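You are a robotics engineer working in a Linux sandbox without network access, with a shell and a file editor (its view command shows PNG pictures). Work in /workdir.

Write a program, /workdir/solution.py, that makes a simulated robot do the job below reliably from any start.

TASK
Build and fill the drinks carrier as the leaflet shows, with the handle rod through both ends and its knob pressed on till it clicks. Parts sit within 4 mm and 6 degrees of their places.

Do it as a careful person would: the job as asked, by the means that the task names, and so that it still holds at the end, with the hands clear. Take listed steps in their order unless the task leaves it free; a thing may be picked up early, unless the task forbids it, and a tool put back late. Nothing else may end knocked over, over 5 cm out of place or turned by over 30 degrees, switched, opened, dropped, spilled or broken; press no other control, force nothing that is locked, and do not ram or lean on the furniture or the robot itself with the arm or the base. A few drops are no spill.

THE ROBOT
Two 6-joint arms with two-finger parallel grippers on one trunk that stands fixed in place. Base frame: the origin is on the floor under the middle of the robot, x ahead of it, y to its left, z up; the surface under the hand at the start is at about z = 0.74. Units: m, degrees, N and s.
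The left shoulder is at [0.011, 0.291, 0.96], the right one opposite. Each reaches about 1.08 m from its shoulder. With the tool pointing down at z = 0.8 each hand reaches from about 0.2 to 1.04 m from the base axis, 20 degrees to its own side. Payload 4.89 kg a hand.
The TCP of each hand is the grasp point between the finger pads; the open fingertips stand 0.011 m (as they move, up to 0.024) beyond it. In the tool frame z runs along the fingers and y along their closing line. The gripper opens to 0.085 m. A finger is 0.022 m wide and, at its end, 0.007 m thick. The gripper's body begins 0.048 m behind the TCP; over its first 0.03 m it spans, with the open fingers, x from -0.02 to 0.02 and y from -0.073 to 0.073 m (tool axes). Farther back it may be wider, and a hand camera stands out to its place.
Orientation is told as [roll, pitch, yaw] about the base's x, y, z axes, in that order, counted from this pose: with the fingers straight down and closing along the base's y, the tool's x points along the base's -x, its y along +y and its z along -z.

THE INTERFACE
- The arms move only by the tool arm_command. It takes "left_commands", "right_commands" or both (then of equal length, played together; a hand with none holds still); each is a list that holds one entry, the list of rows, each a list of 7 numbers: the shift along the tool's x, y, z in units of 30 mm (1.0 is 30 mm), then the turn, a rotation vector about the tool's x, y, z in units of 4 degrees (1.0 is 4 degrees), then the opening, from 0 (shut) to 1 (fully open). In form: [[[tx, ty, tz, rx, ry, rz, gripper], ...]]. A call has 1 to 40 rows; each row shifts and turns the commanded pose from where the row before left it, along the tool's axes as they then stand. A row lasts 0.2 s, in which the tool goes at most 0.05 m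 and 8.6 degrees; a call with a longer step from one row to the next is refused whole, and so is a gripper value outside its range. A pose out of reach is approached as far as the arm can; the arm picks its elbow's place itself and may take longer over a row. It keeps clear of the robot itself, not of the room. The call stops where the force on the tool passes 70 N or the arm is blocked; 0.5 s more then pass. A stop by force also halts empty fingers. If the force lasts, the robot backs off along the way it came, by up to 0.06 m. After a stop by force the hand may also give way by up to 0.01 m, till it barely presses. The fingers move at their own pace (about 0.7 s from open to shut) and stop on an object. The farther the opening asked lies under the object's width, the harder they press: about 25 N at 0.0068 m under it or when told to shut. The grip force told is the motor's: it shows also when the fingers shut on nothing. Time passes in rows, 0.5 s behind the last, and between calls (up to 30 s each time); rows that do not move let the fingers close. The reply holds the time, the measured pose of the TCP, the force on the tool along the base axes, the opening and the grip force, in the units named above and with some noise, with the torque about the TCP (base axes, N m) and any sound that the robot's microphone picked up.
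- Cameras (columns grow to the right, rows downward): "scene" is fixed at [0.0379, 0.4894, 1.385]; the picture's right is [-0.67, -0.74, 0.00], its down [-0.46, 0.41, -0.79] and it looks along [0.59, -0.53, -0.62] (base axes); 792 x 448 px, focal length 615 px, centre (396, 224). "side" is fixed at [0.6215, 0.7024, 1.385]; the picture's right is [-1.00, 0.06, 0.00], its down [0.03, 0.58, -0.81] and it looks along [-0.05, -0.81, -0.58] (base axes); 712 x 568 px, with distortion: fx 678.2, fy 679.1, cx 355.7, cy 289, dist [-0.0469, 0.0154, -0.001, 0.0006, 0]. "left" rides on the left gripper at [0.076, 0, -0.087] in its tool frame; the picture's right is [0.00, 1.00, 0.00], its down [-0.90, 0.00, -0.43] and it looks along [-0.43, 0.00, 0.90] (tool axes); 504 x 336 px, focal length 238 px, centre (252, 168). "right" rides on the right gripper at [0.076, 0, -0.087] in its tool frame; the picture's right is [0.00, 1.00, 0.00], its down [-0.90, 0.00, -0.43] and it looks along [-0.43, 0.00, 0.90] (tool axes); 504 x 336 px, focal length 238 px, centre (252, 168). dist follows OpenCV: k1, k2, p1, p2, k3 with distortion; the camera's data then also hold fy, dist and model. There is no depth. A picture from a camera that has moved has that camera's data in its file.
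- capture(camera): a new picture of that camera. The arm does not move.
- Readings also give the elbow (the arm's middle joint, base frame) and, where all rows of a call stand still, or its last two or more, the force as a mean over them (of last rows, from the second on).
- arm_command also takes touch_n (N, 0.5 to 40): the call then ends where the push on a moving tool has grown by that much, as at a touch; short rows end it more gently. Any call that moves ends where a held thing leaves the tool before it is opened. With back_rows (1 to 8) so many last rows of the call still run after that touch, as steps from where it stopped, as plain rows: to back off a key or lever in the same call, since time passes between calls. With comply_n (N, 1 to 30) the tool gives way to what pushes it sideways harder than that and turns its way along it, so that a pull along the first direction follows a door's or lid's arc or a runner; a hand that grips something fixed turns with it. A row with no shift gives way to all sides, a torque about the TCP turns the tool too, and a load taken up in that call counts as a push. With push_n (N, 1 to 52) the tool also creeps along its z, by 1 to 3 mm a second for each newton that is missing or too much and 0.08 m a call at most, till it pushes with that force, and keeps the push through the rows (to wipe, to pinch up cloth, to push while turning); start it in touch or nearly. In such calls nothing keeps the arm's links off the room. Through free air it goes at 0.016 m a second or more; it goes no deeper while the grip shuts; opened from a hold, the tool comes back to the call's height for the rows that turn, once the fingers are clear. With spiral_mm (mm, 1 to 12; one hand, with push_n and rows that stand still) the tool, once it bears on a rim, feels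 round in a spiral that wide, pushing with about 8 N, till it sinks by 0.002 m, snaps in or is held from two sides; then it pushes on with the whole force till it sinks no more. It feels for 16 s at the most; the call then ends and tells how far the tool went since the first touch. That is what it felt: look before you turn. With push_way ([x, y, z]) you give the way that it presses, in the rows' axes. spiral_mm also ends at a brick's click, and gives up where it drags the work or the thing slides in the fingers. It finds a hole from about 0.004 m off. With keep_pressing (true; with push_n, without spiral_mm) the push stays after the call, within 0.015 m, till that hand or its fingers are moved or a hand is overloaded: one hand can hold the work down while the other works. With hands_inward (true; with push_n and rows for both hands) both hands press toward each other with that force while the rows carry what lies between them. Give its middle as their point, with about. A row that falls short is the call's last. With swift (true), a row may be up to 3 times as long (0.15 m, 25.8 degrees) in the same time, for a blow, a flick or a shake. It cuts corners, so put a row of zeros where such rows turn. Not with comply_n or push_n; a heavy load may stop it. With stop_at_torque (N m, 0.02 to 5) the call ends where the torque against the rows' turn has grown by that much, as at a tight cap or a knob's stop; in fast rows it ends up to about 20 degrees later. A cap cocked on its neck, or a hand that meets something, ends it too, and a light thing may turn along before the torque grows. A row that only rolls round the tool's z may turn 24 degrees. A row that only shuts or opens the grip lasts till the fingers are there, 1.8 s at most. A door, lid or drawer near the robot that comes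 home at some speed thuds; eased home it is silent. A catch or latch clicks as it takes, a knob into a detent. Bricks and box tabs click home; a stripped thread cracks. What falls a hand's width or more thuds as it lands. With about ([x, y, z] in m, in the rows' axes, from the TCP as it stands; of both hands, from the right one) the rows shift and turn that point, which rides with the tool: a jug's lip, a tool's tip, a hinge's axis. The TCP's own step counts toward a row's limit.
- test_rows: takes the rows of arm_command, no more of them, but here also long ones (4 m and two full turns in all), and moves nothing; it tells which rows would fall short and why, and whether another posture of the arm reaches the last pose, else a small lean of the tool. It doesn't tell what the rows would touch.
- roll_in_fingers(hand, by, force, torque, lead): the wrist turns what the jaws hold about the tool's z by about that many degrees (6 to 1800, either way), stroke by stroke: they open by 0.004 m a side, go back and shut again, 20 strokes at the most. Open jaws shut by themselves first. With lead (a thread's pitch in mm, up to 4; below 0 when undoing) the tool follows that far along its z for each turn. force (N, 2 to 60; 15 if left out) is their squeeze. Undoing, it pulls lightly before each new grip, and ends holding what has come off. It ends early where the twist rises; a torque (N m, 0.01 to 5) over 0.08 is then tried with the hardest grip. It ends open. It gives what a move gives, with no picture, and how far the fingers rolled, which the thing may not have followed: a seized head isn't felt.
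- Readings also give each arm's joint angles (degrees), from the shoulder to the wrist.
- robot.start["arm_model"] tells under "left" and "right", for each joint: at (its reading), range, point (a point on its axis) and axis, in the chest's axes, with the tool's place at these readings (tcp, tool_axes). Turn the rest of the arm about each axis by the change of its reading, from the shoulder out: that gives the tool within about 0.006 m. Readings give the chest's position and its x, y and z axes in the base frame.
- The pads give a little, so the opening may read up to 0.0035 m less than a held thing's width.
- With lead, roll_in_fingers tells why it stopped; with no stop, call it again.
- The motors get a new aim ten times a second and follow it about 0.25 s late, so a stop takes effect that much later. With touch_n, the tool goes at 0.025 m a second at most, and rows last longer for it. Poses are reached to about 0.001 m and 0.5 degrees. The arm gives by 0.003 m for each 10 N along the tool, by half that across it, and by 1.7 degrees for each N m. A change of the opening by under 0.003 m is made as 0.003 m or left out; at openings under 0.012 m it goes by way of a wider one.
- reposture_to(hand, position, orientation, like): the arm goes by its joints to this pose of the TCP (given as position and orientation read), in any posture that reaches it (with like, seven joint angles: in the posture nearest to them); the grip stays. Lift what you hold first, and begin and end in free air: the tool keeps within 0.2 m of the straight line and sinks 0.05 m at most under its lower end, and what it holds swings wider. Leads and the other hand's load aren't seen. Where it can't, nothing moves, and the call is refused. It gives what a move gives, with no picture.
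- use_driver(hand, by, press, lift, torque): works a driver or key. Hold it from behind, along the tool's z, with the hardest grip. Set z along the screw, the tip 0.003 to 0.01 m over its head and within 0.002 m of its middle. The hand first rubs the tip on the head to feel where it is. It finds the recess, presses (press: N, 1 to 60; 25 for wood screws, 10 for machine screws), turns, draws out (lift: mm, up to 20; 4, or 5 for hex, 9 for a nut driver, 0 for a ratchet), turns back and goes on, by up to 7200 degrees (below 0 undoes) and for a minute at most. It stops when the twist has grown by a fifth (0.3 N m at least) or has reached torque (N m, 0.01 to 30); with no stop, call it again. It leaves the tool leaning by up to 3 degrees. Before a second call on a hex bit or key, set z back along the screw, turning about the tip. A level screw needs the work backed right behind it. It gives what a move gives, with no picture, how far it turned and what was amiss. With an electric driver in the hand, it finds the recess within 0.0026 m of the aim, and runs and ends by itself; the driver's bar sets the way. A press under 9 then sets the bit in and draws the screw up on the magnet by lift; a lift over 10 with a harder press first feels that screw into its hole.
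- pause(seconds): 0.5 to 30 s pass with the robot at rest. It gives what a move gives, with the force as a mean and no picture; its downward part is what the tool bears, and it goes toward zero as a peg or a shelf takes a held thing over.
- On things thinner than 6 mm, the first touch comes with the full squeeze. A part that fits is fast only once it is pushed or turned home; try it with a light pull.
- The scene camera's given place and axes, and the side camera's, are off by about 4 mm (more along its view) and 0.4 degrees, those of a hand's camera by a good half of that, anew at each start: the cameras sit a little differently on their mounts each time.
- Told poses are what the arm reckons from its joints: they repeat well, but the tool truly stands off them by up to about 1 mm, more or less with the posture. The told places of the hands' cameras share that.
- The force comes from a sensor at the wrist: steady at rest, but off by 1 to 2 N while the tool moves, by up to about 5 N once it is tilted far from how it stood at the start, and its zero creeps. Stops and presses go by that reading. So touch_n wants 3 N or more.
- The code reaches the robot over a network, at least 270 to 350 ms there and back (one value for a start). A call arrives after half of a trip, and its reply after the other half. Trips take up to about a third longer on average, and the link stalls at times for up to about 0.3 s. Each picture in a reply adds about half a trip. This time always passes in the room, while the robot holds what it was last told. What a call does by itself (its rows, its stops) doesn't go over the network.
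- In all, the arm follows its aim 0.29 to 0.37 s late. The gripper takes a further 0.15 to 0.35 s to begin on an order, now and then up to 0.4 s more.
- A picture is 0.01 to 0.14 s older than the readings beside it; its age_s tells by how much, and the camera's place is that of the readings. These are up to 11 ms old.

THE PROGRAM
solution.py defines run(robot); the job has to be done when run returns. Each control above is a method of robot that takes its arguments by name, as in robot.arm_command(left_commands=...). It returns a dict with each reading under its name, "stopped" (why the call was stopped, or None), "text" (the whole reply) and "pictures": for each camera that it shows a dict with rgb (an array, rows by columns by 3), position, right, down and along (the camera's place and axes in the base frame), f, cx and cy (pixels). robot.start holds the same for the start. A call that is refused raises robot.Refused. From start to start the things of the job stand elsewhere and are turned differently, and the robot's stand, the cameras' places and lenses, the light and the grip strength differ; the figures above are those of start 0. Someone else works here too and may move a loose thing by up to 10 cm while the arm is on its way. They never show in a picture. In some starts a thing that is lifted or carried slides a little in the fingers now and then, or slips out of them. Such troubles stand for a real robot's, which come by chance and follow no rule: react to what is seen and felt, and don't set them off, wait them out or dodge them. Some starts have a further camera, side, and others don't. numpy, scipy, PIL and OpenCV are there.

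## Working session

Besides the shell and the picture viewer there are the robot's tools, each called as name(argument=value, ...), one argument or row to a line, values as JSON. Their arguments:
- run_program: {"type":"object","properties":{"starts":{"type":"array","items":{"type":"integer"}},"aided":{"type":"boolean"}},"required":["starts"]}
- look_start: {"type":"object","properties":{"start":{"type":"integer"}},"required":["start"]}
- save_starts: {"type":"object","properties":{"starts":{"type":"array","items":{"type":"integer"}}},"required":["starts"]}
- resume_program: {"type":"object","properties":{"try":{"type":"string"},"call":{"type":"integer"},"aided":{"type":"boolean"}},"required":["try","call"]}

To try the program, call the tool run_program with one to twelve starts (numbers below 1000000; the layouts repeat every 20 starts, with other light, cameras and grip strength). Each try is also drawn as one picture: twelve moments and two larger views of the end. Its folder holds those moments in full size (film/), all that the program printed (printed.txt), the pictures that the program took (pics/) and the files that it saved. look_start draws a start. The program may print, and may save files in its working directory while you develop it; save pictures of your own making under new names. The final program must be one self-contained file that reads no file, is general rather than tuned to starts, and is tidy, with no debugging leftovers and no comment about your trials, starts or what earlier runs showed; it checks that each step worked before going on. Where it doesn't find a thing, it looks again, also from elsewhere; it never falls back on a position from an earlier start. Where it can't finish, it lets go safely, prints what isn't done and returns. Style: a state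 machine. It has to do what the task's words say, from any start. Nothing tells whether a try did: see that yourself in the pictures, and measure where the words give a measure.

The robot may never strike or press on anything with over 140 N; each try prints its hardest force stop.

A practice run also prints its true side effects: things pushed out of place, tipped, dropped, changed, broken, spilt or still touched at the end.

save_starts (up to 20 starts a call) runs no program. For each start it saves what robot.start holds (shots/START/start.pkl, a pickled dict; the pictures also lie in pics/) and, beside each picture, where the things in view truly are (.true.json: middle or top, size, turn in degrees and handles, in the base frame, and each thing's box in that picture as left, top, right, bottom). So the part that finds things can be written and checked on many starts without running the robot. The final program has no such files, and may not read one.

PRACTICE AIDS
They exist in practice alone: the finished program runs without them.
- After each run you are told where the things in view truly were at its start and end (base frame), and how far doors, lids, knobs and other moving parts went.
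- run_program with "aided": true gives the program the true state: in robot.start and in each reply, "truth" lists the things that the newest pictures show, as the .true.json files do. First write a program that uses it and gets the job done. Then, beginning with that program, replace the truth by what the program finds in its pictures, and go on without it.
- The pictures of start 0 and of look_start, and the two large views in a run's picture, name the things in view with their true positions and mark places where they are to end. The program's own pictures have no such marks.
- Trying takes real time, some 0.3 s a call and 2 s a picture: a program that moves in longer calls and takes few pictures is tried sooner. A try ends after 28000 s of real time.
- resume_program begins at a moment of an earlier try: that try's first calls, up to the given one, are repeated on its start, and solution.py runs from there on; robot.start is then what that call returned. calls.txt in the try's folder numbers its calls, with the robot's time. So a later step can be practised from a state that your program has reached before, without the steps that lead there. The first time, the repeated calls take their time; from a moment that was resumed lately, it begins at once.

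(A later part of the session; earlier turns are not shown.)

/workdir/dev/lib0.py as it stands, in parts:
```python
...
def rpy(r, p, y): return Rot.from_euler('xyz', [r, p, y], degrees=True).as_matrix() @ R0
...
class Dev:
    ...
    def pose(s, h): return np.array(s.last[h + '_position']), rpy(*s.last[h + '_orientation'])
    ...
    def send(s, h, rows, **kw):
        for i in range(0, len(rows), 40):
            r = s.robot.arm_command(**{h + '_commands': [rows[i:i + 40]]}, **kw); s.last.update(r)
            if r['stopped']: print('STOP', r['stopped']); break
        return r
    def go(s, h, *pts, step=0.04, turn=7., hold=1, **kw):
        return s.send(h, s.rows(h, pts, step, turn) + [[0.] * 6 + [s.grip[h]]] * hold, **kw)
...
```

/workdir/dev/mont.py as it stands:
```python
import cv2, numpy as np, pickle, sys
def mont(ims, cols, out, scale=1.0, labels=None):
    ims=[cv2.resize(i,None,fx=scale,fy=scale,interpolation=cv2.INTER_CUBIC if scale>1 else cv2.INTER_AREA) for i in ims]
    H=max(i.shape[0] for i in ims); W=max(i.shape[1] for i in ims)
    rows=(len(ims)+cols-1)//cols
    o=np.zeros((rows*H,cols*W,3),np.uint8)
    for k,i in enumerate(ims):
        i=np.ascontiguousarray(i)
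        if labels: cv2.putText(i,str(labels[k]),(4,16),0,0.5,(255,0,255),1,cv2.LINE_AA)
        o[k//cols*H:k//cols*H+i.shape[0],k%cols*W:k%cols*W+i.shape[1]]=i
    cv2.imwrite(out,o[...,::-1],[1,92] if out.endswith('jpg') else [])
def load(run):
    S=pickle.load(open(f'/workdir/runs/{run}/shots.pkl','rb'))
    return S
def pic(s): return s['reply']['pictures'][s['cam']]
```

```bash
cd /workdir; grep -v "^right_\|^left_\|^chest" runs/003_start8/printed.txt | cut -c1-330 | head -82; python3 -c "
import sys; sys.path.insert(0,'dev')
from mont import *
S=load('003_start8')
print([(i,s['tag']) for i,s in enumerate(S)])
def g(i,gam=0.7): return (255*(pic(S[i])['rgb']/255.)**gam).astype(np.uint8)
mont([g(i,0.6) for i in range(9)],3,'tmp/a.jpg',1.3,list(range(9)))
mont([g(i) for i in range(16,len(S))],4,'tmp/b.jpg',1.0,list(range(16,len(S))))
"
```

```text
go 1.6 [0.4998, 0.1999, 1.1004] [0.0, 0.0, 0.1] [0.5, -0.1, -0.6] [0.02, 0.07, -0.01] 0.0853 0.0 None
still 2.8 [0.4998, 0.1999, 1.1004] [0.0, 0.0, 0.1] [0.4, -0.1, -0.6] [0.02, 0.06, -0.01] 0.0853 0.0 None
still 3.9 [0.4998, 0.1999, 1.1004] [0.0, 0.0, 0.1] [0.4, 0.2, -0.6] [-0.02, 0.05, 0.0] 0.0853 0.1 None
pause 5.8 [0.4998, 0.1999, 1.1004] [0.0, 0.0, 0.1] [0.6, -0.1, -0.6] [0.0, 0.08, 0.0] 0.0853 0.0 None
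corr 6.9 [0.4998, 0.1999, 1.1004] [0.0, 0.0, 0.1] [0.5, 0.0, -0.5] [0.0, 0.06, -0.01] 0.0853 0.1 None
corr 8.1 [0.5008, 0.2005, 1.099] [0.0, 0.0, -0.5] [0.1, -0.1, -0.2] [0.03, 0.01, 0.0] 0.0853 0.0 None
corr 9.2 [0.5003, 0.1992, 1.1004] [0.0, 0.0, 0.1] [0.0, 0.1, -0.1] [-0.01, 0.0, 0.0] 0.0853 0.1 None
go 10.9 [0.4494, 0.3, 1.0505] [-0.2, -0.1, 0.0] [0.1, -0.3, -0.1] [0.05, 0.01, 0.01] 0.0853 0.0 None
still 12.1 [0.4495, 0.2997, 1.0504] [0.0, 0.0, 0.1] [0.3, -0.3, -0.1] [0.04, 0.03, 0.0] 0.0853 0.1 None
still 13.2 [0.4495, 0.2997, 1.0504] [0.0, 0.0, 0.1] [0.2, -0.4, -0.1] [0.06, 0.01, 0.0] 0.0853 0.0 None
pause 15.0 [0.4495, 0.2997, 1.0504] [0.0, 0.0, 0.1] [0.2, -0.3, 0.0] [0.04, 0.01, 0.0] 0.0853 0.1 None
corr 16.2 [0.45, 0.3008, 1.0494] [0.0, 0.0, 0.1] [0.2, -0.5, -0.1] [0.07, -0.01, 0.0] 0.0853 0.0 None
corr 17.3 [0.4494, 0.2996, 1.0505] [0.0, 0.0, 0.1] [0.3, -0.2, -0.1] [0.03, 0.02, 0.0] 0.0853 0.1 None
corr 18.5 [0.4508, 0.2999, 1.0495] [0.0, 0.0, 0.1] [0.1, 0.1, -0.2] [-0.03, 0.0, 0.01] 0.0853 0.1 None
go 20.0 [0.5499, 0.2493, 1.0799] [0.1, 0.2, 0.0] [-0.4, -0.2, -0.2] [0.01, -0.07, 0.0] 0.0853 0.1 None
still 21.1 [0.5495, 0.2493, 1.0802] [0.0, 0.1, -0.4] [-0.1, -0.3, -0.1] [0.04, -0.01, 0.01] 0.0853 0.0 None
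still 22.4 [0.5495, 0.2493, 1.0802] [0.0, 0.1, -0.4] [-0.2, -0.2, 0.0] [0.03, -0.02, 0.0] 0.0853 0.0 None
pause 24.1 [0.5495, 0.2493, 1.0802] [0.0, 0.1, -0.4] [-0.3, -0.2, -0.2] [0.02, -0.03, 0.0] 0.0853 0.1 None
corr 25.3 [0.5498, 0.2502, 1.0802] [0.0, 0.1, 0.1] [0.0, -0.4, -0.1] [0.06, -0.01, 0.01] 0.0853 0.0 None
corr 26.4 [0.5497, 0.2502, 1.0802] [0.0, 0.1, 0.1] [-0.1, -0.5, -0.1] [0.05, -0.01, -0.01] 0.0853 0.0 None
corr 27.6 [0.5502, 0.2496, 1.0791] [0.0, 0.1, 0.1] [-0.1, -0.2, -0.1] [0.01, -0.02, 0.0] 0.0853 0.1 None
{'stopped': None, 'text': 'every row is in reach', 'every row is in reach': '', 'truth': [{'name': 'drinks carrier', 'centre': [0.544, 0.008, 0.824], 'size': [0.158, 0.146, 0.169], 'yaw': 0.0, 'tilt': 0, 'foot_top_z': [0.74, 0.909]}, {'name': 'short divider', 'centre': [0.611, -0.247, 0.779], 'size': [0.128, 0.006, 0.06], 'yaw':
gripper right [ 0.5    -0.0558  1.0937] [0.5007, -0.056, 1.0933] [0.6, -59.9, 89.2] [2.7, -0.2, 0.0, 117.3, 121.9, 30.2, -84.1]
grip 38.8 [0.5002, 0.1003, 0.9804] [0.2, -0.4, 0.1] [-0.2, -0.2, 0.2] [0.01, -0.03, 0.01] 0.0052 0.1 None
grip 45.9 [0.5002, 0.1005, 0.9804] [0.0, 0.3, 89.9] [-0.1, -0.5, -0.2] [0.06, -0.02, 0.0] 0.0284 0.1 None
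grip 48.8 [0.5002, 0.1005, 0.9804] [0.0, 0.3, 89.9] [-0.1, -0.4, -0.2] [0.05, -0.03, 0.0] 0.0853 0.2 None
hole left [0.4332 0.008  0.9431] [0.4331, 0.008, 0.9432] [0.1, -34.6, 0.0] [43.8, 12.1, 0.0, 122.9, 161.4, 113.2, 38.3]
hole left [0.4741 0.008  0.9291] [0.4733, 0.0076, 0.9295] [0.1, -14.8, -0.1] [35.3, 14.9, 0.0, 110.8, 137.7, 98.6, 34.3]
carrier left [0.5618 0.008  0.9651] [0.5616, 0.0083, 0.9646] [0.0, 20.1, 0.1] [24.3, 32.3, 0.0, 71.8, 85.7, 81.8, 23.1]
carrier left [0.544  0.0258 0.9651] [0.5443, 0.026, 0.9654] [-0.3, 19.7, 90.0] [19.4, 15.9, 0.0, 102.7, 125.7, 71.5, 110.6]
carrier left [ 0.544  -0.0471  0.9551] [0.5438, -0.0473, 0.9553] [0.3, -9.9, 89.9] [35.4, 30.8, 0.0, 77.1, 102.0, 97.9, 125.7]
carrier left [ 0.5217 -0.0143  0.9627] [0.522, -0.0144, 0.9625] [0.0, -0.1, 45.2] [31.1, 21.8, 0.0, 90.7, 112.5, 90.1, 76.2]
carrier left [0.5217 0.0303 0.9627] [0.5219, 0.0299, 0.9626] [-0.4, -0.1, -45.3] [27.2, 18.0, 0.0, 96.0, 114.0, 89.6, -18.1]
carrier left [0.544  0.0631 0.9551] [0.5444, 0.0633, 0.9556] [0.3, -9.5, -89.8] [19.8, 15.6, 0.0, 101.9, 121.1, 81.2, -69.7]
carrier left [ 0.544  -0.0098  0.9651] [0.5434, -0.0097, 0.9659] [0.0, 19.6, -90.1] [35.6, 30.6, 0.0, 75.9, 94.8, 105.9, -52.9]
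rod left [0.4087 0.1767 0.8059] [0.4087, 0.1774, 0.8059] [0.0, -0.1, 9.0] [16.5, 12.0, 0.0, 134.8, 146.9, 90.1, 25.4]
rod left [0.3735 0.3027 0.8207] [0.3739, 0.3021, 0.8209] [0.3, -10.1, 8.8] [-1.7, -2.8, 0.0, 153.7, 160.9, 91.5, 6.9]
rod left [0.3168 0.233  0.8643] [0.3175, 0.2328, 0.8646] [0.0, -25.0, 8.7] [20.7, -11.8, 0.0, 159.0, 169.3, 102.0, 27.0]
long left [0.5951 0.2781 0.8364] [0.5952, 0.2775, 0.8353] [0.0, 0.0, 9.0] [0.9, 22.0, 0.0, 112.8, 134.8, 90.0, 9.9]
long left [0.588  0.267  0.8726] [0.5875, 0.2675, 0.8715] [0.2, -0.2, 89.8] [2.1, 18.1, 0.0, 111.6, 129.4, 90.2, 91.9]
short right [ 0.6182 -0.2466  0.8364] [0.6174, -0.2462, 0.8362] [0.0, 0.4, 2.9] [4.0, 25.3, 0.0, 107.4, 132.3, 90.0, 1.2]
short right [ 0.611  -0.257   0.8726] [0.6112, -0.2571, 0.8713] [0.6, 0.0, 90.1] [2.9, 21.1, 0.0, 107.0, 127.5, 89.9, -87.1]
short right [ 0.6494 -0.2538  0.8437] [0.6487, -0.254, 0.8435] [0.1, -30.0, 170.0] [0.9, 40.4, 0.0, 77.1, 87.9, 84.6, -170.5]
knob right [ 0.415  -0.229   0.8059] [0.4152, -0.2291, 0.8064] [-0.1, -0.2, -0.1] [9.0, 9.5, 0.0, 138.1, 147.8, 90.1, 9.1]
knob right [ 0.3416 -0.229   0.847 ] [0.3526, -0.2293, 0.8413] [0.3, -25.4, -0.2] [15.1, 0.3, 0.0, 159.0, 184.0, 96.2, 13.9]
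knob right [ 0.397 -0.223  0.813] [0.398, -0.2229, 0.813] [0.0, -30.1, -90.0] [26.5, 16.6, 0.0, 128.1, 130.1, 116.6, 120.0]
knob right [ 0.397  -0.2276  0.8134] [0.3975, -0.2276, 0.8135] [0.0, -19.8, 89.9] [-4.1, 4.5, 0.0, 145.6, 148.7, 70.2, -94.3]
bottle right [ 0.478  -0.3943  0.8908] [0.478, -0.395, 0.8902] [0.1, -34.7, 89.8] [-33.2, 3.3, 0.0, 128.2, 110.8, 61.5, -128.3]
above 180.5 [0.4493, -0.4798, 0.775] [0.0, 0.1, -0.3] [0.3, 0.2, 0.4] [-0.04, 0.03, 0.03] 0.0 21.0 None
STOP stopped in row 1 (right hand): the force on the tool passed its limit at 70 N (the readings are from after the stop); the commanded pose is now the measured one
touch 0.0 182.1 [0.4496, -0.4797, 0.7636] [0.0, 0.1, -0.3] [-1.4, 1.2, 4.2] [-0.05, 0.05, 0.01] 0.0 2.1 stopped in row 1 (right hand): the force on the tool passed its limit at 70 N (the readings are from after the stop); the commanded pose is now the measured one
time: 182.1
right joints allow a turn about the tool's z of: [200.0, -140.0]
stops so far: 1, the hardest at 70 N
stopped in row 1 (right hand): the force on the tool passed its limit at 70 N (the readings are from after the stop); the commanded pose is now the measured one
still 183.3 [0.4497, -0.4799, 0.7638] [0.0, 0.1, -0.3] [-0.2, 0.9, -0.5] [-0.14, -0.04, 0.01] 0.0 0.0 None
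above 188.1 [0.4501, -0.4802, 0.7756] [0.0, 0.1, -0.3] [-0.6, 0.4, -0.2] [-0.07, -0.09, 0.01] 0.0281 0.2 None
STOP stopped in row 1 (right hand): the force on the tool changed by as much as was asked; the commanded pose now lies on the row's line, as far along as the tool got
touch 0.33 189.9 [0.4505, -0.4805, 0.7636] [0.1, 0.1, -0.3] [0.5, -0.1, 1.2] [0.0, -0.04, 0.0] 0.0281 0.1 stopped in row 1 (right hand): the force on the tool changed by as much as was asked; the commanded pose now lies on the row's line, as far along as the tool got
still 191.1 [0.4504, -0.4803, 0.7637] [0.0, 0.1, -0.3] [0.0, 0.0, 0.6] [-0.02, -0.04, 0.01] 0.0281 0.0 None
above 195.5 [0.4498, -0.4805, 0.7745] [-0.2, 0.1, -0.3] [-0.1, 0.8, 0.2] [-0.11, -0.02, 0.03] 0.0508 0.1 None
STOP stopped in row 1 (right hand): the force on the tool changed by as much as was asked; the commanded pose now lies on the row's line, as far along as the tool got
touch 0.6 197.3 [0.4497, -0.4809, 0.7608] [-0.1, 0.1, -0.3] [0.4, -0.2, 1.2] [-0.01, -0.05, 0.01] 0.0508 0.0 stopped in row 1 (right hand): the force on the tool changed by as much as was asked; the commanded pose now lies on the row's line, as far along as the tool got
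still 198.5 [0.4496, -0.4807, 0.7609] [-0.2, 0.0, -0.3] [-0.1, -0.1, 1.2] [-0.05, -0.06, 0.01] 0.0508 0.1 None
above 203.2 [0.4503, -0.4797, 0.7749] [-0.2, 0.1, 0.2] [-0.1, 0.7, 0.1] [-0.1, 0.0, 0.01] 0.0847 0.0 None
STOP stopped in row 1 (right hand): the force on the tool changed by as much as was asked; the commanded pose now lies on the row's line, as far along as the tool got
touch 1.0 205.5 [0.4499, -0.4799, 0.7509] [0.0, 0.1, 0.2] [0.1, 0.5, 0.6] [-0.09, 0.0, 0.03] 0.0853 0.1 stopped in row 1 (right hand): the force on the tool changed by as much as was asked; the commanded pose now lies on the row's line, as far along as the tool got
still 206.7 [0.4499, -0.4799, 0.751] [-0.1, 0.1, 0.2] [-0.3, 0.7, 0.8] [-0.09, 0.0, 0.04] 0.0853 0.3 None
[(0, 'gripper'), (1, 'gripper'), (2, 'fingers'), (3, 'gripper'), (4, 'gripper'), (5, 'fingers'), (6, 'gripper'), (7, 'hole'), (8, 'hole'), (9, 'carrier'), (10, 'carrier'), (11, 'carrier'), (12, 'carrier'), (13, 'carrier'), (14, 'carrier'), (15, 'carrier'), (16, 'rod'), (17, 'rod'), (18, 'rod'), (19, 'long'), (20, 'long'), (21, 'short'), (22, 'short'), (23, 'short'), (24, 'knob'), (25, 'knob'), (26, 'knob'), (27, 'knob'), (28, 'bottle')]
```

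View /workdir/tmp/a.jpg

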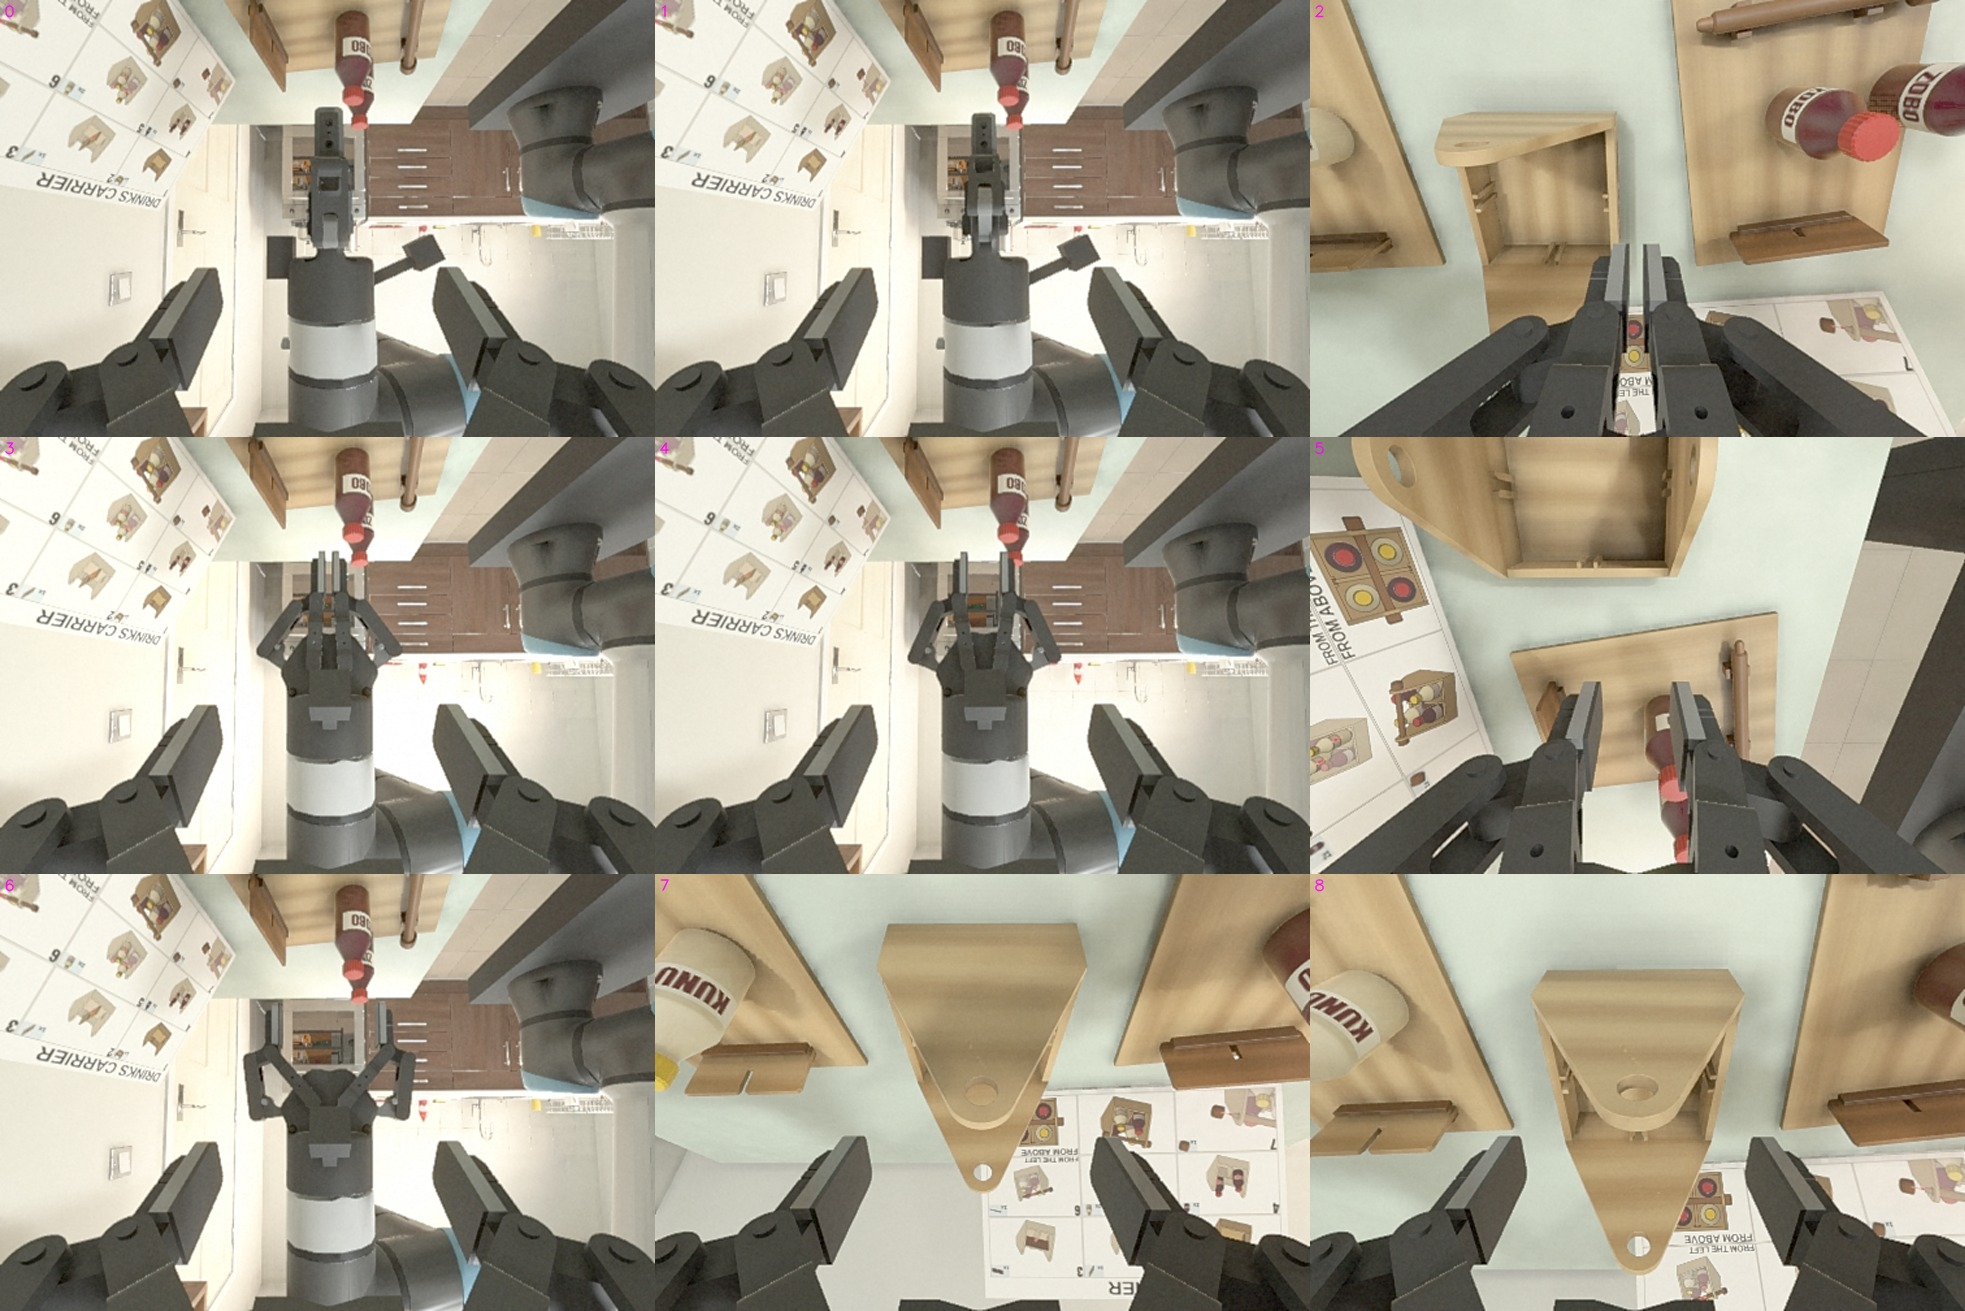

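View /workdir/tmp/b.jpg

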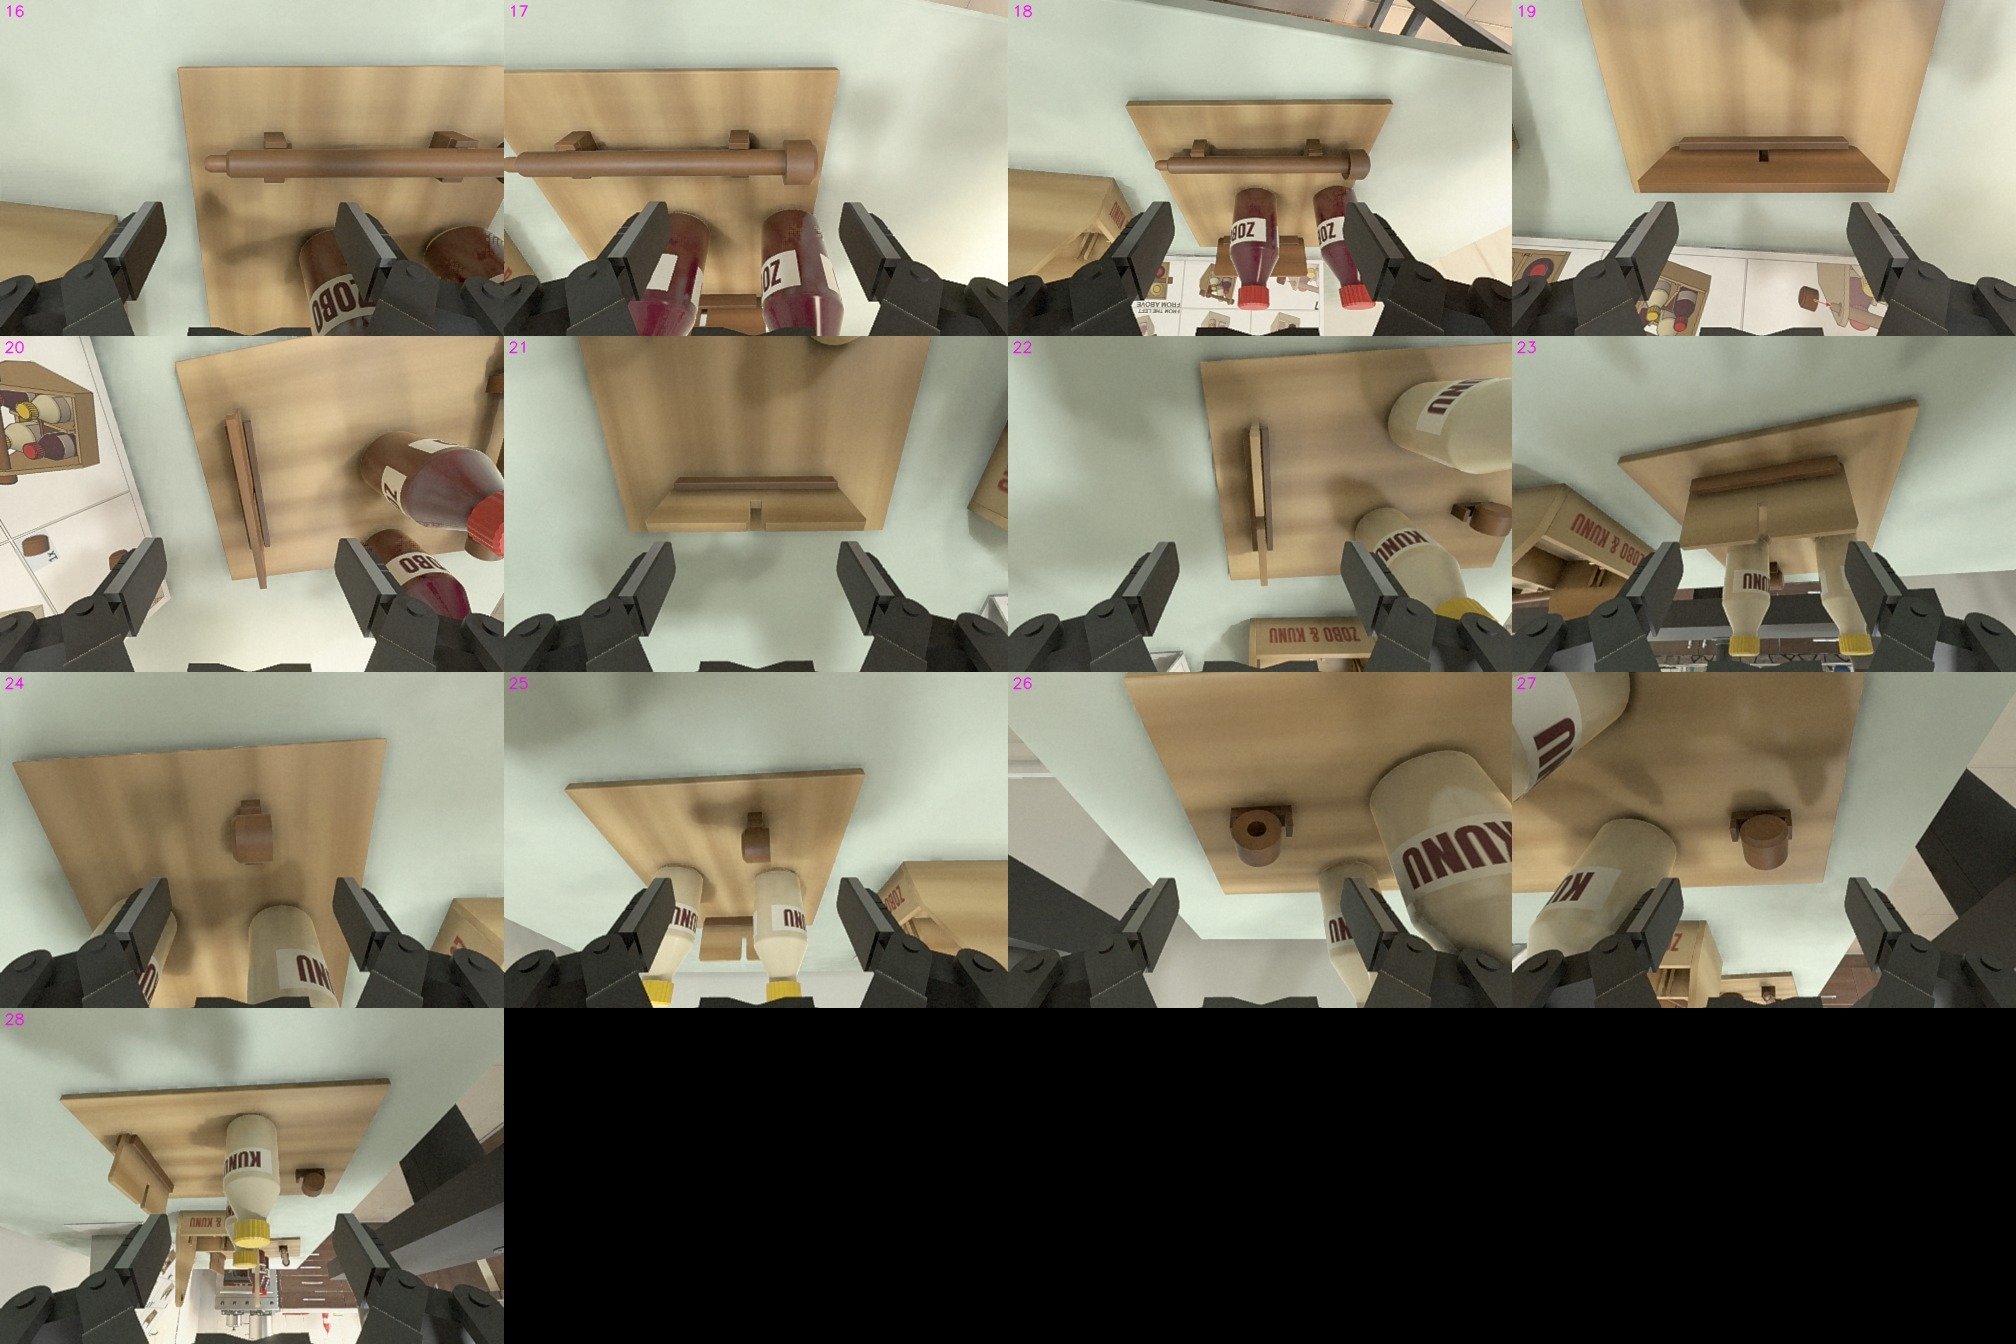

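```bash
cd /workdir; cat dev/lib0.py > solution.py; cat >> solution.py <<'EOF'
def run(robot):
    d = Dev(robot); h = 'left'
    d.go('right', ([0.5, -0.45, 1.1], None))
    d.go(h, ([0.5, 0.0, 1.0], rpy(0, 0, 0)), hold=2)
    p0, Q0 = d.pose(h); cum = np.zeros(6)
    def step(v, n=1, hold=0, **kw):
        nonlocal cum
        v = np.array(v, float); cum += v
        row = [-v[0] / 30 / n, v[1] / 30 / n, -v[2] / 30 / n, -v[3] / 4 / n, v[4] / 4 / n, -v[5] / 4 / n, 1.]
        d.send(h, [row] * n + [[0.] * 6 + [1.]] * hold, **kw)
        p, Q = d.pose(h); e = (p - p0) * 1000 - cum[:3]; o = np.array(d.last[h + '_orientation']) - cum[3:]
        print(np.round(v, 2), n, hold, 'err', np.round(e, 1), np.round(o, 1), round(d.last['time'], 1))
    for ax, s in ((0, 0.3), (1, 0.3), (5, 0.15)):
        for sg in (1, -1):
            for k in range(7):
                v = np.zeros(6); v[ax] = sg * s; step(v)
    for n, hold in ((1, 0), (1, 3), (5, 0), (10, 0), (10, 3)):
        step([0, 0, -10, 0, 0, 0], n, hold); step([0, 0, -5, 0, 0, 0], n, hold);step([0, 0, 15, 0, 0, 0], n, hold)
    for n, hold in ((1, 0), (1, 3), (8, 0)):
        step([10, 10, 0, 0, 0, 0], n, hold); step([-10, -10, 0, 0, 0, 0], n, hold)
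    for n, hold in ((1, 0), (1, 3), (8, 0)):
        step([0, 0, 0, 0, 0, 3], n, hold); step([0, 0, 0, 0, 0, -3], n, hold)
    step([0, 0, -20, 0, 0, 0], 10, 0, touch_n=4);step([0, 0, 20, 0, 0, 0], 10, 0, touch_n=4)
EOF
```

```text
(no output)
```

run_program(
  starts=[8],
)

```text
start 8: the program ran to its end; ended at 116 s after 73 calls; force stops 0; side effects: none; picture: runs/004_start8/film.png
truly, at the start (base frame, m): drinks carrier middle [0.544, 0.008, 0.824], turned 0.0 degrees; short divider middle [0.611, -0.247, 0.779], turned -87.0 degrees; long divider middle [0.588, 0.277, 0.779], turned -81.0 degrees; zobo bottle middle [0.447, 0.344, 0.81], turned 177.0 degrees; zobo bottle middle [0.466, 0.25, 0.81], turned -37.0 degrees; kunu bottle middle [0.487, -0.206, 0.81], turned -140.0 degrees; kunu bottle middle [0.478, -0.315, 0.81], turned 29.0 degrees; handle rod middle [0.38, 0.243, 0.771], turned 9.0 degrees; end knob middle [0.397, -0.229, 0.771], turned 4.0 degrees; handle board middle [0.48, 0.259, 0.754], turned -81.0 degrees; knob board middle [0.501, -0.254, 0.753], turned -87.0 degrees; carrier leaflet middle [0.798, 0.219, 0.873], turned -85.0 degrees
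truly, at the end (base frame, m): drinks carrier middle [0.544, 0.008, 0.824], turned 0.0 degrees; short divider middle [0.611, -0.247, 0.779], turned -87.0 degrees; long divider middle [0.588, 0.277, 0.779], turned -81.0 degrees; zobo bottle middle [0.447, 0.344, 0.81], turned 177.0 degrees; zobo bottle middle [0.466, 0.25, 0.81], turned -37.0 degrees; kunu bottle middle [0.487, -0.206, 0.81], turned -140.0 degrees; kunu bottle middle [0.478, -0.315, 0.81], turned 29.0 degrees; handle rod middle [0.38, 0.243, 0.771], turned 9.0 degrees; end knob middle [0.397, -0.229, 0.771], turned 4.0 degrees; knob board middle [0.501, -0.254, 0.753], turned -87.0 degrees; handle board middle [0.48, 0.259, 0.754], turned -81.0 degrees; carrier leaflet middle [0.798, 0.219, 0.873], turned -85.0 degrees
 0.6  0.1] [0.  0.  0.4] 47.5
[ 0.    0.    0.    0.    0.   -0.15] 1 0 err [-0.4  0.6  0.1] [0. 0. 0.] 48.6
[ 0.    0.    0.    0.    0.   -0.15] 1 0 err [-0.4  0.6  0.1] [0.  0.  0.2] 49.8
[ 0.    0.    0.    0.    0.   -0.15] 1 0 err [-0.4  0.6  0.1] [0.  0.  0.3] 50.9
[ 0.    0.    0.    0.    0.   -0.15] 1 0 err [-0.4  0.6  0.1] [ 0.   0.  -0.1] 52.1
[ 0.    0.    0.    0.    0.   -0.15] 1 0 err [-0.4  0.6  0.1] [0.  0.  0.1] 53.2
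[  0.   0. -10.   0.   0.   0.] 1 0 err [-0.6  0.5 -0.1] [0.  0.  0.1] 54.5
[ 0.  0. -5.  0.  0.  0.] 1 0 err [-0.4  0.4  0.2] [0.  0.  0.1] 55.6
[ 0.  0. 15.  0.  0.  0.] 1 0 err [-0.5  0.6  0.2] [0. 0. 0.] 56.8
[  0.   0. -10.   0.   0.   0.] 1 3 err [-0.5  0.3 -0.4] [0.  0.  0.1] 58.5
[ 0.  0. -5.  0.  0.  0.] 1 3 err [-0.4  0.4 -0.2] [0.  0.  0.1] 60.3
[ 0.  0. 15.  0.  0.  0.] 1 3 err [-0.6  0.3 -0.3] [0. 0. 0.] 62.0
[  0.   0. -10.   0.   0.   0.] 5 0 err [-0.3  0.5 -0.5] [0.  0.  0.1] 63.9
[ 0.  0. -5.  0.  0.  0.] 5 0 err [-0.6  0.2  0.2] [0.  0.  0.1] 65.9
[ 0.  0. 15.  0.  0.  0.] 5 0 err [-0.4  0.4  0. ] [0.  0.  0.1] 67.8
[  0.   0. -10.   0.   0.   0.] 10 0 err [-0.5  0.2 -0.4] [0.  0.  0.1] 70.8
[ 0.  0. -5.  0.  0.  0.] 10 0 err [-0.6 -0.1 -0. ] [0.  0.  0.1] 73.8
[ 0.  0. 15.  0.  0.  0.] 10 0 err [-0.4  0.  -0.6] [0.  0.  0.1] 76.8
[  0.   0. -10.   0.   0.   0.] 10 3 err [-0.4 -0.1  0.5] [0.  0.  0.1] 80.3
[ 0.  0. -5.  0.  0.  0.] 10 3 err [-0.5 -0.2  0.6] [0.  0.  0.1] 83.9
[ 0.  0. 15.  0.  0.  0.] 10 3 err [-0.1  0.   0. ] [0.  0.  0.1] 87.4
[10. 10.  0.  0.  0.  0.] 1 0 err [-0.7  0.3 -0.1] [0.  0.  0.1] 88.7
[-10. -10.   0.   0.   0.   0.] 1 0 err [-0.5  0.4 -0.1] [0.  0.  0.1] 89.9
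[10. 10.  0.  0.  0.  0.] 1 3 err [-0.7  0.2  0. ] [0. 0. 0.] 91.7
[-10. -10.   0.   0.   0.   0.] 1 3 err [-0.4  0.6  0.1] [0.  0.  0.1] 93.5
[10. 10.  0.  0.  0.  0.] 8 0 err [-0.9  0.  -0.1] [0.  0.  0.1] 96.0
[-10. -10.   0.   0.   0.   0.] 8 0 err [ 0.1  0.1 -0.1] [0.  0.  0.1] 98.5
[0. 0. 0. 0. 0. 3.] 1 0 err [ 0.2  0.1 -0.1] [0. 0. 0.] 99.7
[ 0.  0.  0.  0.  0. -3.] 1 0 err [ 0.2  0.1 -0.1] [0.  0.  0.2] 100.8
[0. 0. 0. 0. 0. 3.] 1 3 err [ 0.2  0.1 -0.1] [ 0.   0.  -0.1] 102.6
[ 0.  0.  0.  0.  0. -3.] 1 3 err [ 0.2  0.1 -0.1] [0.  0.  0.1] 104.3
[0. 0. 0. 0. 0. 3.] 8 0 err [0.1 0.  0. ] [0.  0.  0.1] 106.9
[ 0.  0.  0.  0.  0. -3.] 8 0 err [ 0.  -0.1  0. ] [0. 0. 0.] 109.5
[  0.   0. -20.   0.   0.   0.] 10 0 err [-0.4  0.4 -0.1] [0. 0. 0.] 112.4
[ 0.  0. 20.  0.  0.  0.] 10 0 err [-0.5  0.2  0.3] [0. 0. 0.] 115.4
```

```bash
cd /workdir; cat runs/004*/printed.txt | tr -s ' '
```

```text
[0.3 0. 0. 0. 0. 0. ] 1 0 err [-0.3 0.2 0.1] [0. 0. 0.1] 6.0
[0.3 0. 0. 0. 0. 0. ] 1 0 err [-0.6 0.2 0.1] [0. 0. 0.1] 7.2
[0.3 0. 0. 0. 0. 0. ] 1 0 err [-0.2 0.3 0.3] [0. 0. 0.1] 8.3
[0.3 0. 0. 0. 0. 0. ] 1 0 err [-0.5 0.3 0.3] [0. 0. 0.1] 9.4
[0.3 0. 0. 0. 0. 0. ] 1 0 err [-0.8 0.3 0.3] [0. 0. 0.1] 10.6
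[0.3 0. 0. 0. 0. 0. ] 1 0 err [-1.1 0.3 0.3] [0. 0. 0.1] 11.8
[0.3 0. 0. 0. 0. 0. ] 1 0 err [ 0.1 -0.1 0.1] [0. 0. 0.1] 12.9
[-0.3 0. 0. 0. 0. 0. ] 1 0 err [ 0.3 -0.1 0.1] [0. 0. 0.1] 14.1
[-0.3 0. 0. 0. 0. 0. ] 1 0 err [-0.4 0.3 0.1] [0. 0. 0.1] 15.2
[-0.3 0. 0. 0. 0. 0. ] 1 0 err [0. 0.4 0. ] [0. 0. 0.1] 16.3
[-0.3 0. 0. 0. 0. 0. ] 1 0 err [0.2 0.4 0. ] [0. 0. 0.1] 17.5
[-0.3 0. 0. 0. 0. 0. ] 1 0 err [-0.6 -0.2 -0.1] [0. 0. 0.1] 18.7
[-0.3 0. 0. 0. 0. 0. ] 1 0 err [-0.3 -0.2 -0.1] [0. 0. 0.1] 19.9
[-0.3 0. 0. 0. 0. 0. ] 1 0 err [ 0. -0.2 -0.1] [0. 0. 0.1] 21.0
[0. 0.3 0. 0. 0. 0. ] 1 0 err [-0.3 0.6 0.1] [0. 0. 0.1] 22.1
[0. 0.3 0. 0. 0. 0. ] 1 0 err [-0.3 0.3 0.1] [0. 0. 0.1] 23.3
[0. 0.3 0. 0. 0. 0. ] 1 0 err [-0.3 0. 0.1] [0. 0. 0.1] 24.5
[0. 0.3 0. 0. 0. 0. ] 1 0 err [-0.3 -0.3 0.1] [0. 0. 0.1] 25.6
[0. 0.3 0. 0. 0. 0. ] 1 0 err [-0.6 -0.1 -0.2] [0. 0. 0.1] 26.8
[0. 0.3 0. 0. 0. 0. ] 1 0 err [0.1 0.3 0.1] [0. 0. 0.1] 27.9
[0. 0.3 0. 0. 0. 0. ] 1 0 err [ 0.1 -0.1 0.1] [0. 0. 0.1] 29.0
[ 0. -0.3 0. 0. 0. 0. ] 1 0 err [0.1 0.2 0.1] [0. 0. 0.1] 30.2
[ 0. -0.3 0. 0. 0. 0. ] 1 0 err [0.1 0.5 0.1] [0. 0. 0.1] 31.3
[ 0. -0.3 0. 0. 0. 0. ] 1 0 err [-0.7 0.3 0.1] [0. 0. 0.1] 32.5
[ 0. -0.3 0. 0. 0. 0. ] 1 0 err [-0.4 -0.2 0.1] [0. 0. 0.1] 33.6
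[ 0. -0.3 0. 0. 0. 0. ] 1 0 err [-0.4 0. 0.1] [0. 0. 0.1] 34.8
[ 0. -0.3 0. 0. 0. 0. ] 1 0 err [-0.4 0.3 0.1] [0. 0. 0.1] 35.9
[ 0. -0.3 0. 0. 0. 0. ] 1 0 err [-0.4 0.6 0.1] [0. 0. 0.1] 37.1
[0. 0. 0. 0. 0. 0.15] 1 0 err [-0.4 0.6 0.1] [ 0. 0. -0.] 38.2
[0. 0. 0. 0. 0. 0.15] 1 0 err [-0.4 0.6 0.1] [ 0. 0. -0.2] 39.4
[0. 0. 0. 0. 0. 0.15] 1 0 err [-0.4 0.6 0.1] [0. 0. 0.2] 40.6
[0. 0. 0. 0. 0. 0.15] 1 0 err [-0.4 0.6 0.1] [0. 0. 0.] 41.8
[0. 0. 0. 0. 0. 0.15] 1 0 err [-0.4 0.6 0.1] [ 0. 0. -0.2] 43.0
[0. 0. 0. 0. 0. 0.15] 1 0 err [-0.4 0.6 0.1] [0. 0. 0.1] 44.1
[0. 0. 0. 0. 0. 0.15] 1 0 err [-0.4 0.6 0.1] [0. 0. 0.1] 45.2
[ 0. 0. 0. 0. 0. -0.15] 1 0 err [-0.4 0.6 0.1] [0. 0. 0.2] 46.4
[ 0. 0. 0. 0. 0. -0.15] 1 0 err [-0.4 0.6 0.1] [0. 0. 0.4] 47.5
[ 0. 0. 0. 0. 0. -0.15] 1 0 err [-0.4 0.6 0.1] [0. 0. 0.] 48.6
[ 0. 0. 0. 0. 0. -0.15] 1 0 err [-0.4 0.6 0.1] [0. 0. 0.2] 49.8
[ 0. 0. 0. 0. 0. -0.15] 1 0 err [-0.4 0.6 0.1] [0. 0. 0.3] 50.9
[ 0. 0. 0. 0. 0. -0.15] 1 0 err [-0.4 0.6 0.1] [ 0. 0. -0.1] 52.1
[ 0. 0. 0. 0. 0. -0.15] 1 0 err [-0.4 0.6 0.1] [0. 0. 0.1] 53.2
[ 0. 0. -10. 0. 0. 0.] 1 0 err [-0.6 0.5 -0.1] [0. 0. 0.1] 54.5
[ 0. 0. -5. 0. 0. 0.] 1 0 err [-0.4 0.4 0.2] [0. 0. 0.1] 55.6
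[ 0. 0. 15. 0. 0. 0.] 1 0 err [-0.5 0.6 0.2] [0. 0. 0.] 56.8
[ 0. 0. -10. 0. 0. 0.] 1 3 err [-0.5 0.3 -0.4] [0. 0. 0.1] 58.5
[ 0. 0. -5. 0. 0. 0.] 1 3 err [-0.4 0.4 -0.2] [0. 0. 0.1] 60.3
[ 0. 0. 15. 0. 0. 0.] 1 3 err [-0.6 0.3 -0.3] [0. 0. 0.] 62.0
[ 0. 0. -10. 0. 0. 0.] 5 0 err [-0.3 0.5 -0.5] [0. 0. 0.1] 63.9
[ 0. 0. -5. 0. 0. 0.] 5 0 err [-0.6 0.2 0.2] [0. 0. 0.1] 65.9
[ 0. 0. 15. 0. 0. 0.] 5 0 err [-0.4 0.4 0. ] [0. 0. 0.1] 67.8
[ 0. 0. -10. 0. 0. 0.] 10 0 err [-0.5 0.2 -0.4] [0. 0. 0.1] 70.8
[ 0. 0. -5. 0. 0. 0.] 10 0 err [-0.6 -0.1 -0. ] [0. 0. 0.1] 73.8
[ 0. 0. 15. 0. 0. 0.] 10 0 err [-0.4 0. -0.6] [0. 0. 0.1] 76.8
[ 0. 0. -10. 0. 0. 0.] 10 3 err [-0.4 -0.1 0.5] [0. 0. 0.1] 80.3
[ 0. 0. -5. 0. 0. 0.] 10 3 err [-0.5 -0.2 0.6] [0. 0. 0.1] 83.9
[ 0. 0. 15. 0. 0. 0.] 10 3 err [-0.1 0. 0. ] [0. 0. 0.1] 87.4
[10. 10. 0. 0. 0. 0.] 1 0 err [-0.7 0.3 -0.1] [0. 0. 0.1] 88.7
[-10. -10. 0. 0. 0. 0.] 1 0 err [-0.5 0.4 -0.1] [0. 0. 0.1] 89.9
[10. 10. 0. 0. 0. 0.] 1 3 err [-0.7 0.2 0. ] [0. 0. 0.] 91.7
[-10. -10. 0. 0. 0. 0.] 1 3 err [-0.4 0.6 0.1] [0. 0. 0.1] 93.5
[10. 10. 0. 0. 0. 0.] 8 0 err [-0.9 0. -0.1] [0. 0. 0.1] 96.0
[-10. -10. 0. 0. 0. 0.] 8 0 err [ 0.1 0.1 -0.1] [0. 0. 0.1] 98.5
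[0. 0. 0. 0. 0. 3.] 1 0 err [ 0.2 0.1 -0.1] [0. 0. 0.] 99.7
[ 0. 0. 0. 0. 0. -3.] 1 0 err [ 0.2 0.1 -0.1] [0. 0. 0.2] 100.8
[0. 0. 0. 0. 0. 3.] 1 3 err [ 0.2 0.1 -0.1] [ 0. 0. -0.1] 102.6
[ 0. 0. 0. 0. 0. -3.] 1 3 err [ 0.2 0.1 -0.1] [0. 0. 0.1] 104.3
[0. 0. 0. 0. 0. 3.] 8 0 err [0.1 0. 0. ] [0. 0. 0.1] 106.9
[ 0. 0. 0. 0. 0. -3.] 8 0 err [ 0. -0.1 0. ] [0. 0. 0.] 109.5
[ 0. 0. -20. 0. 0. 0.] 10 0 err [-0.4 0.4 -0.1] [0. 0. 0.] 112.4
[ 0. 0. 20. 0. 0. 0.] 10 0 err [-0.5 0.2 0.3] [0. 0. 0.] 115.4
```

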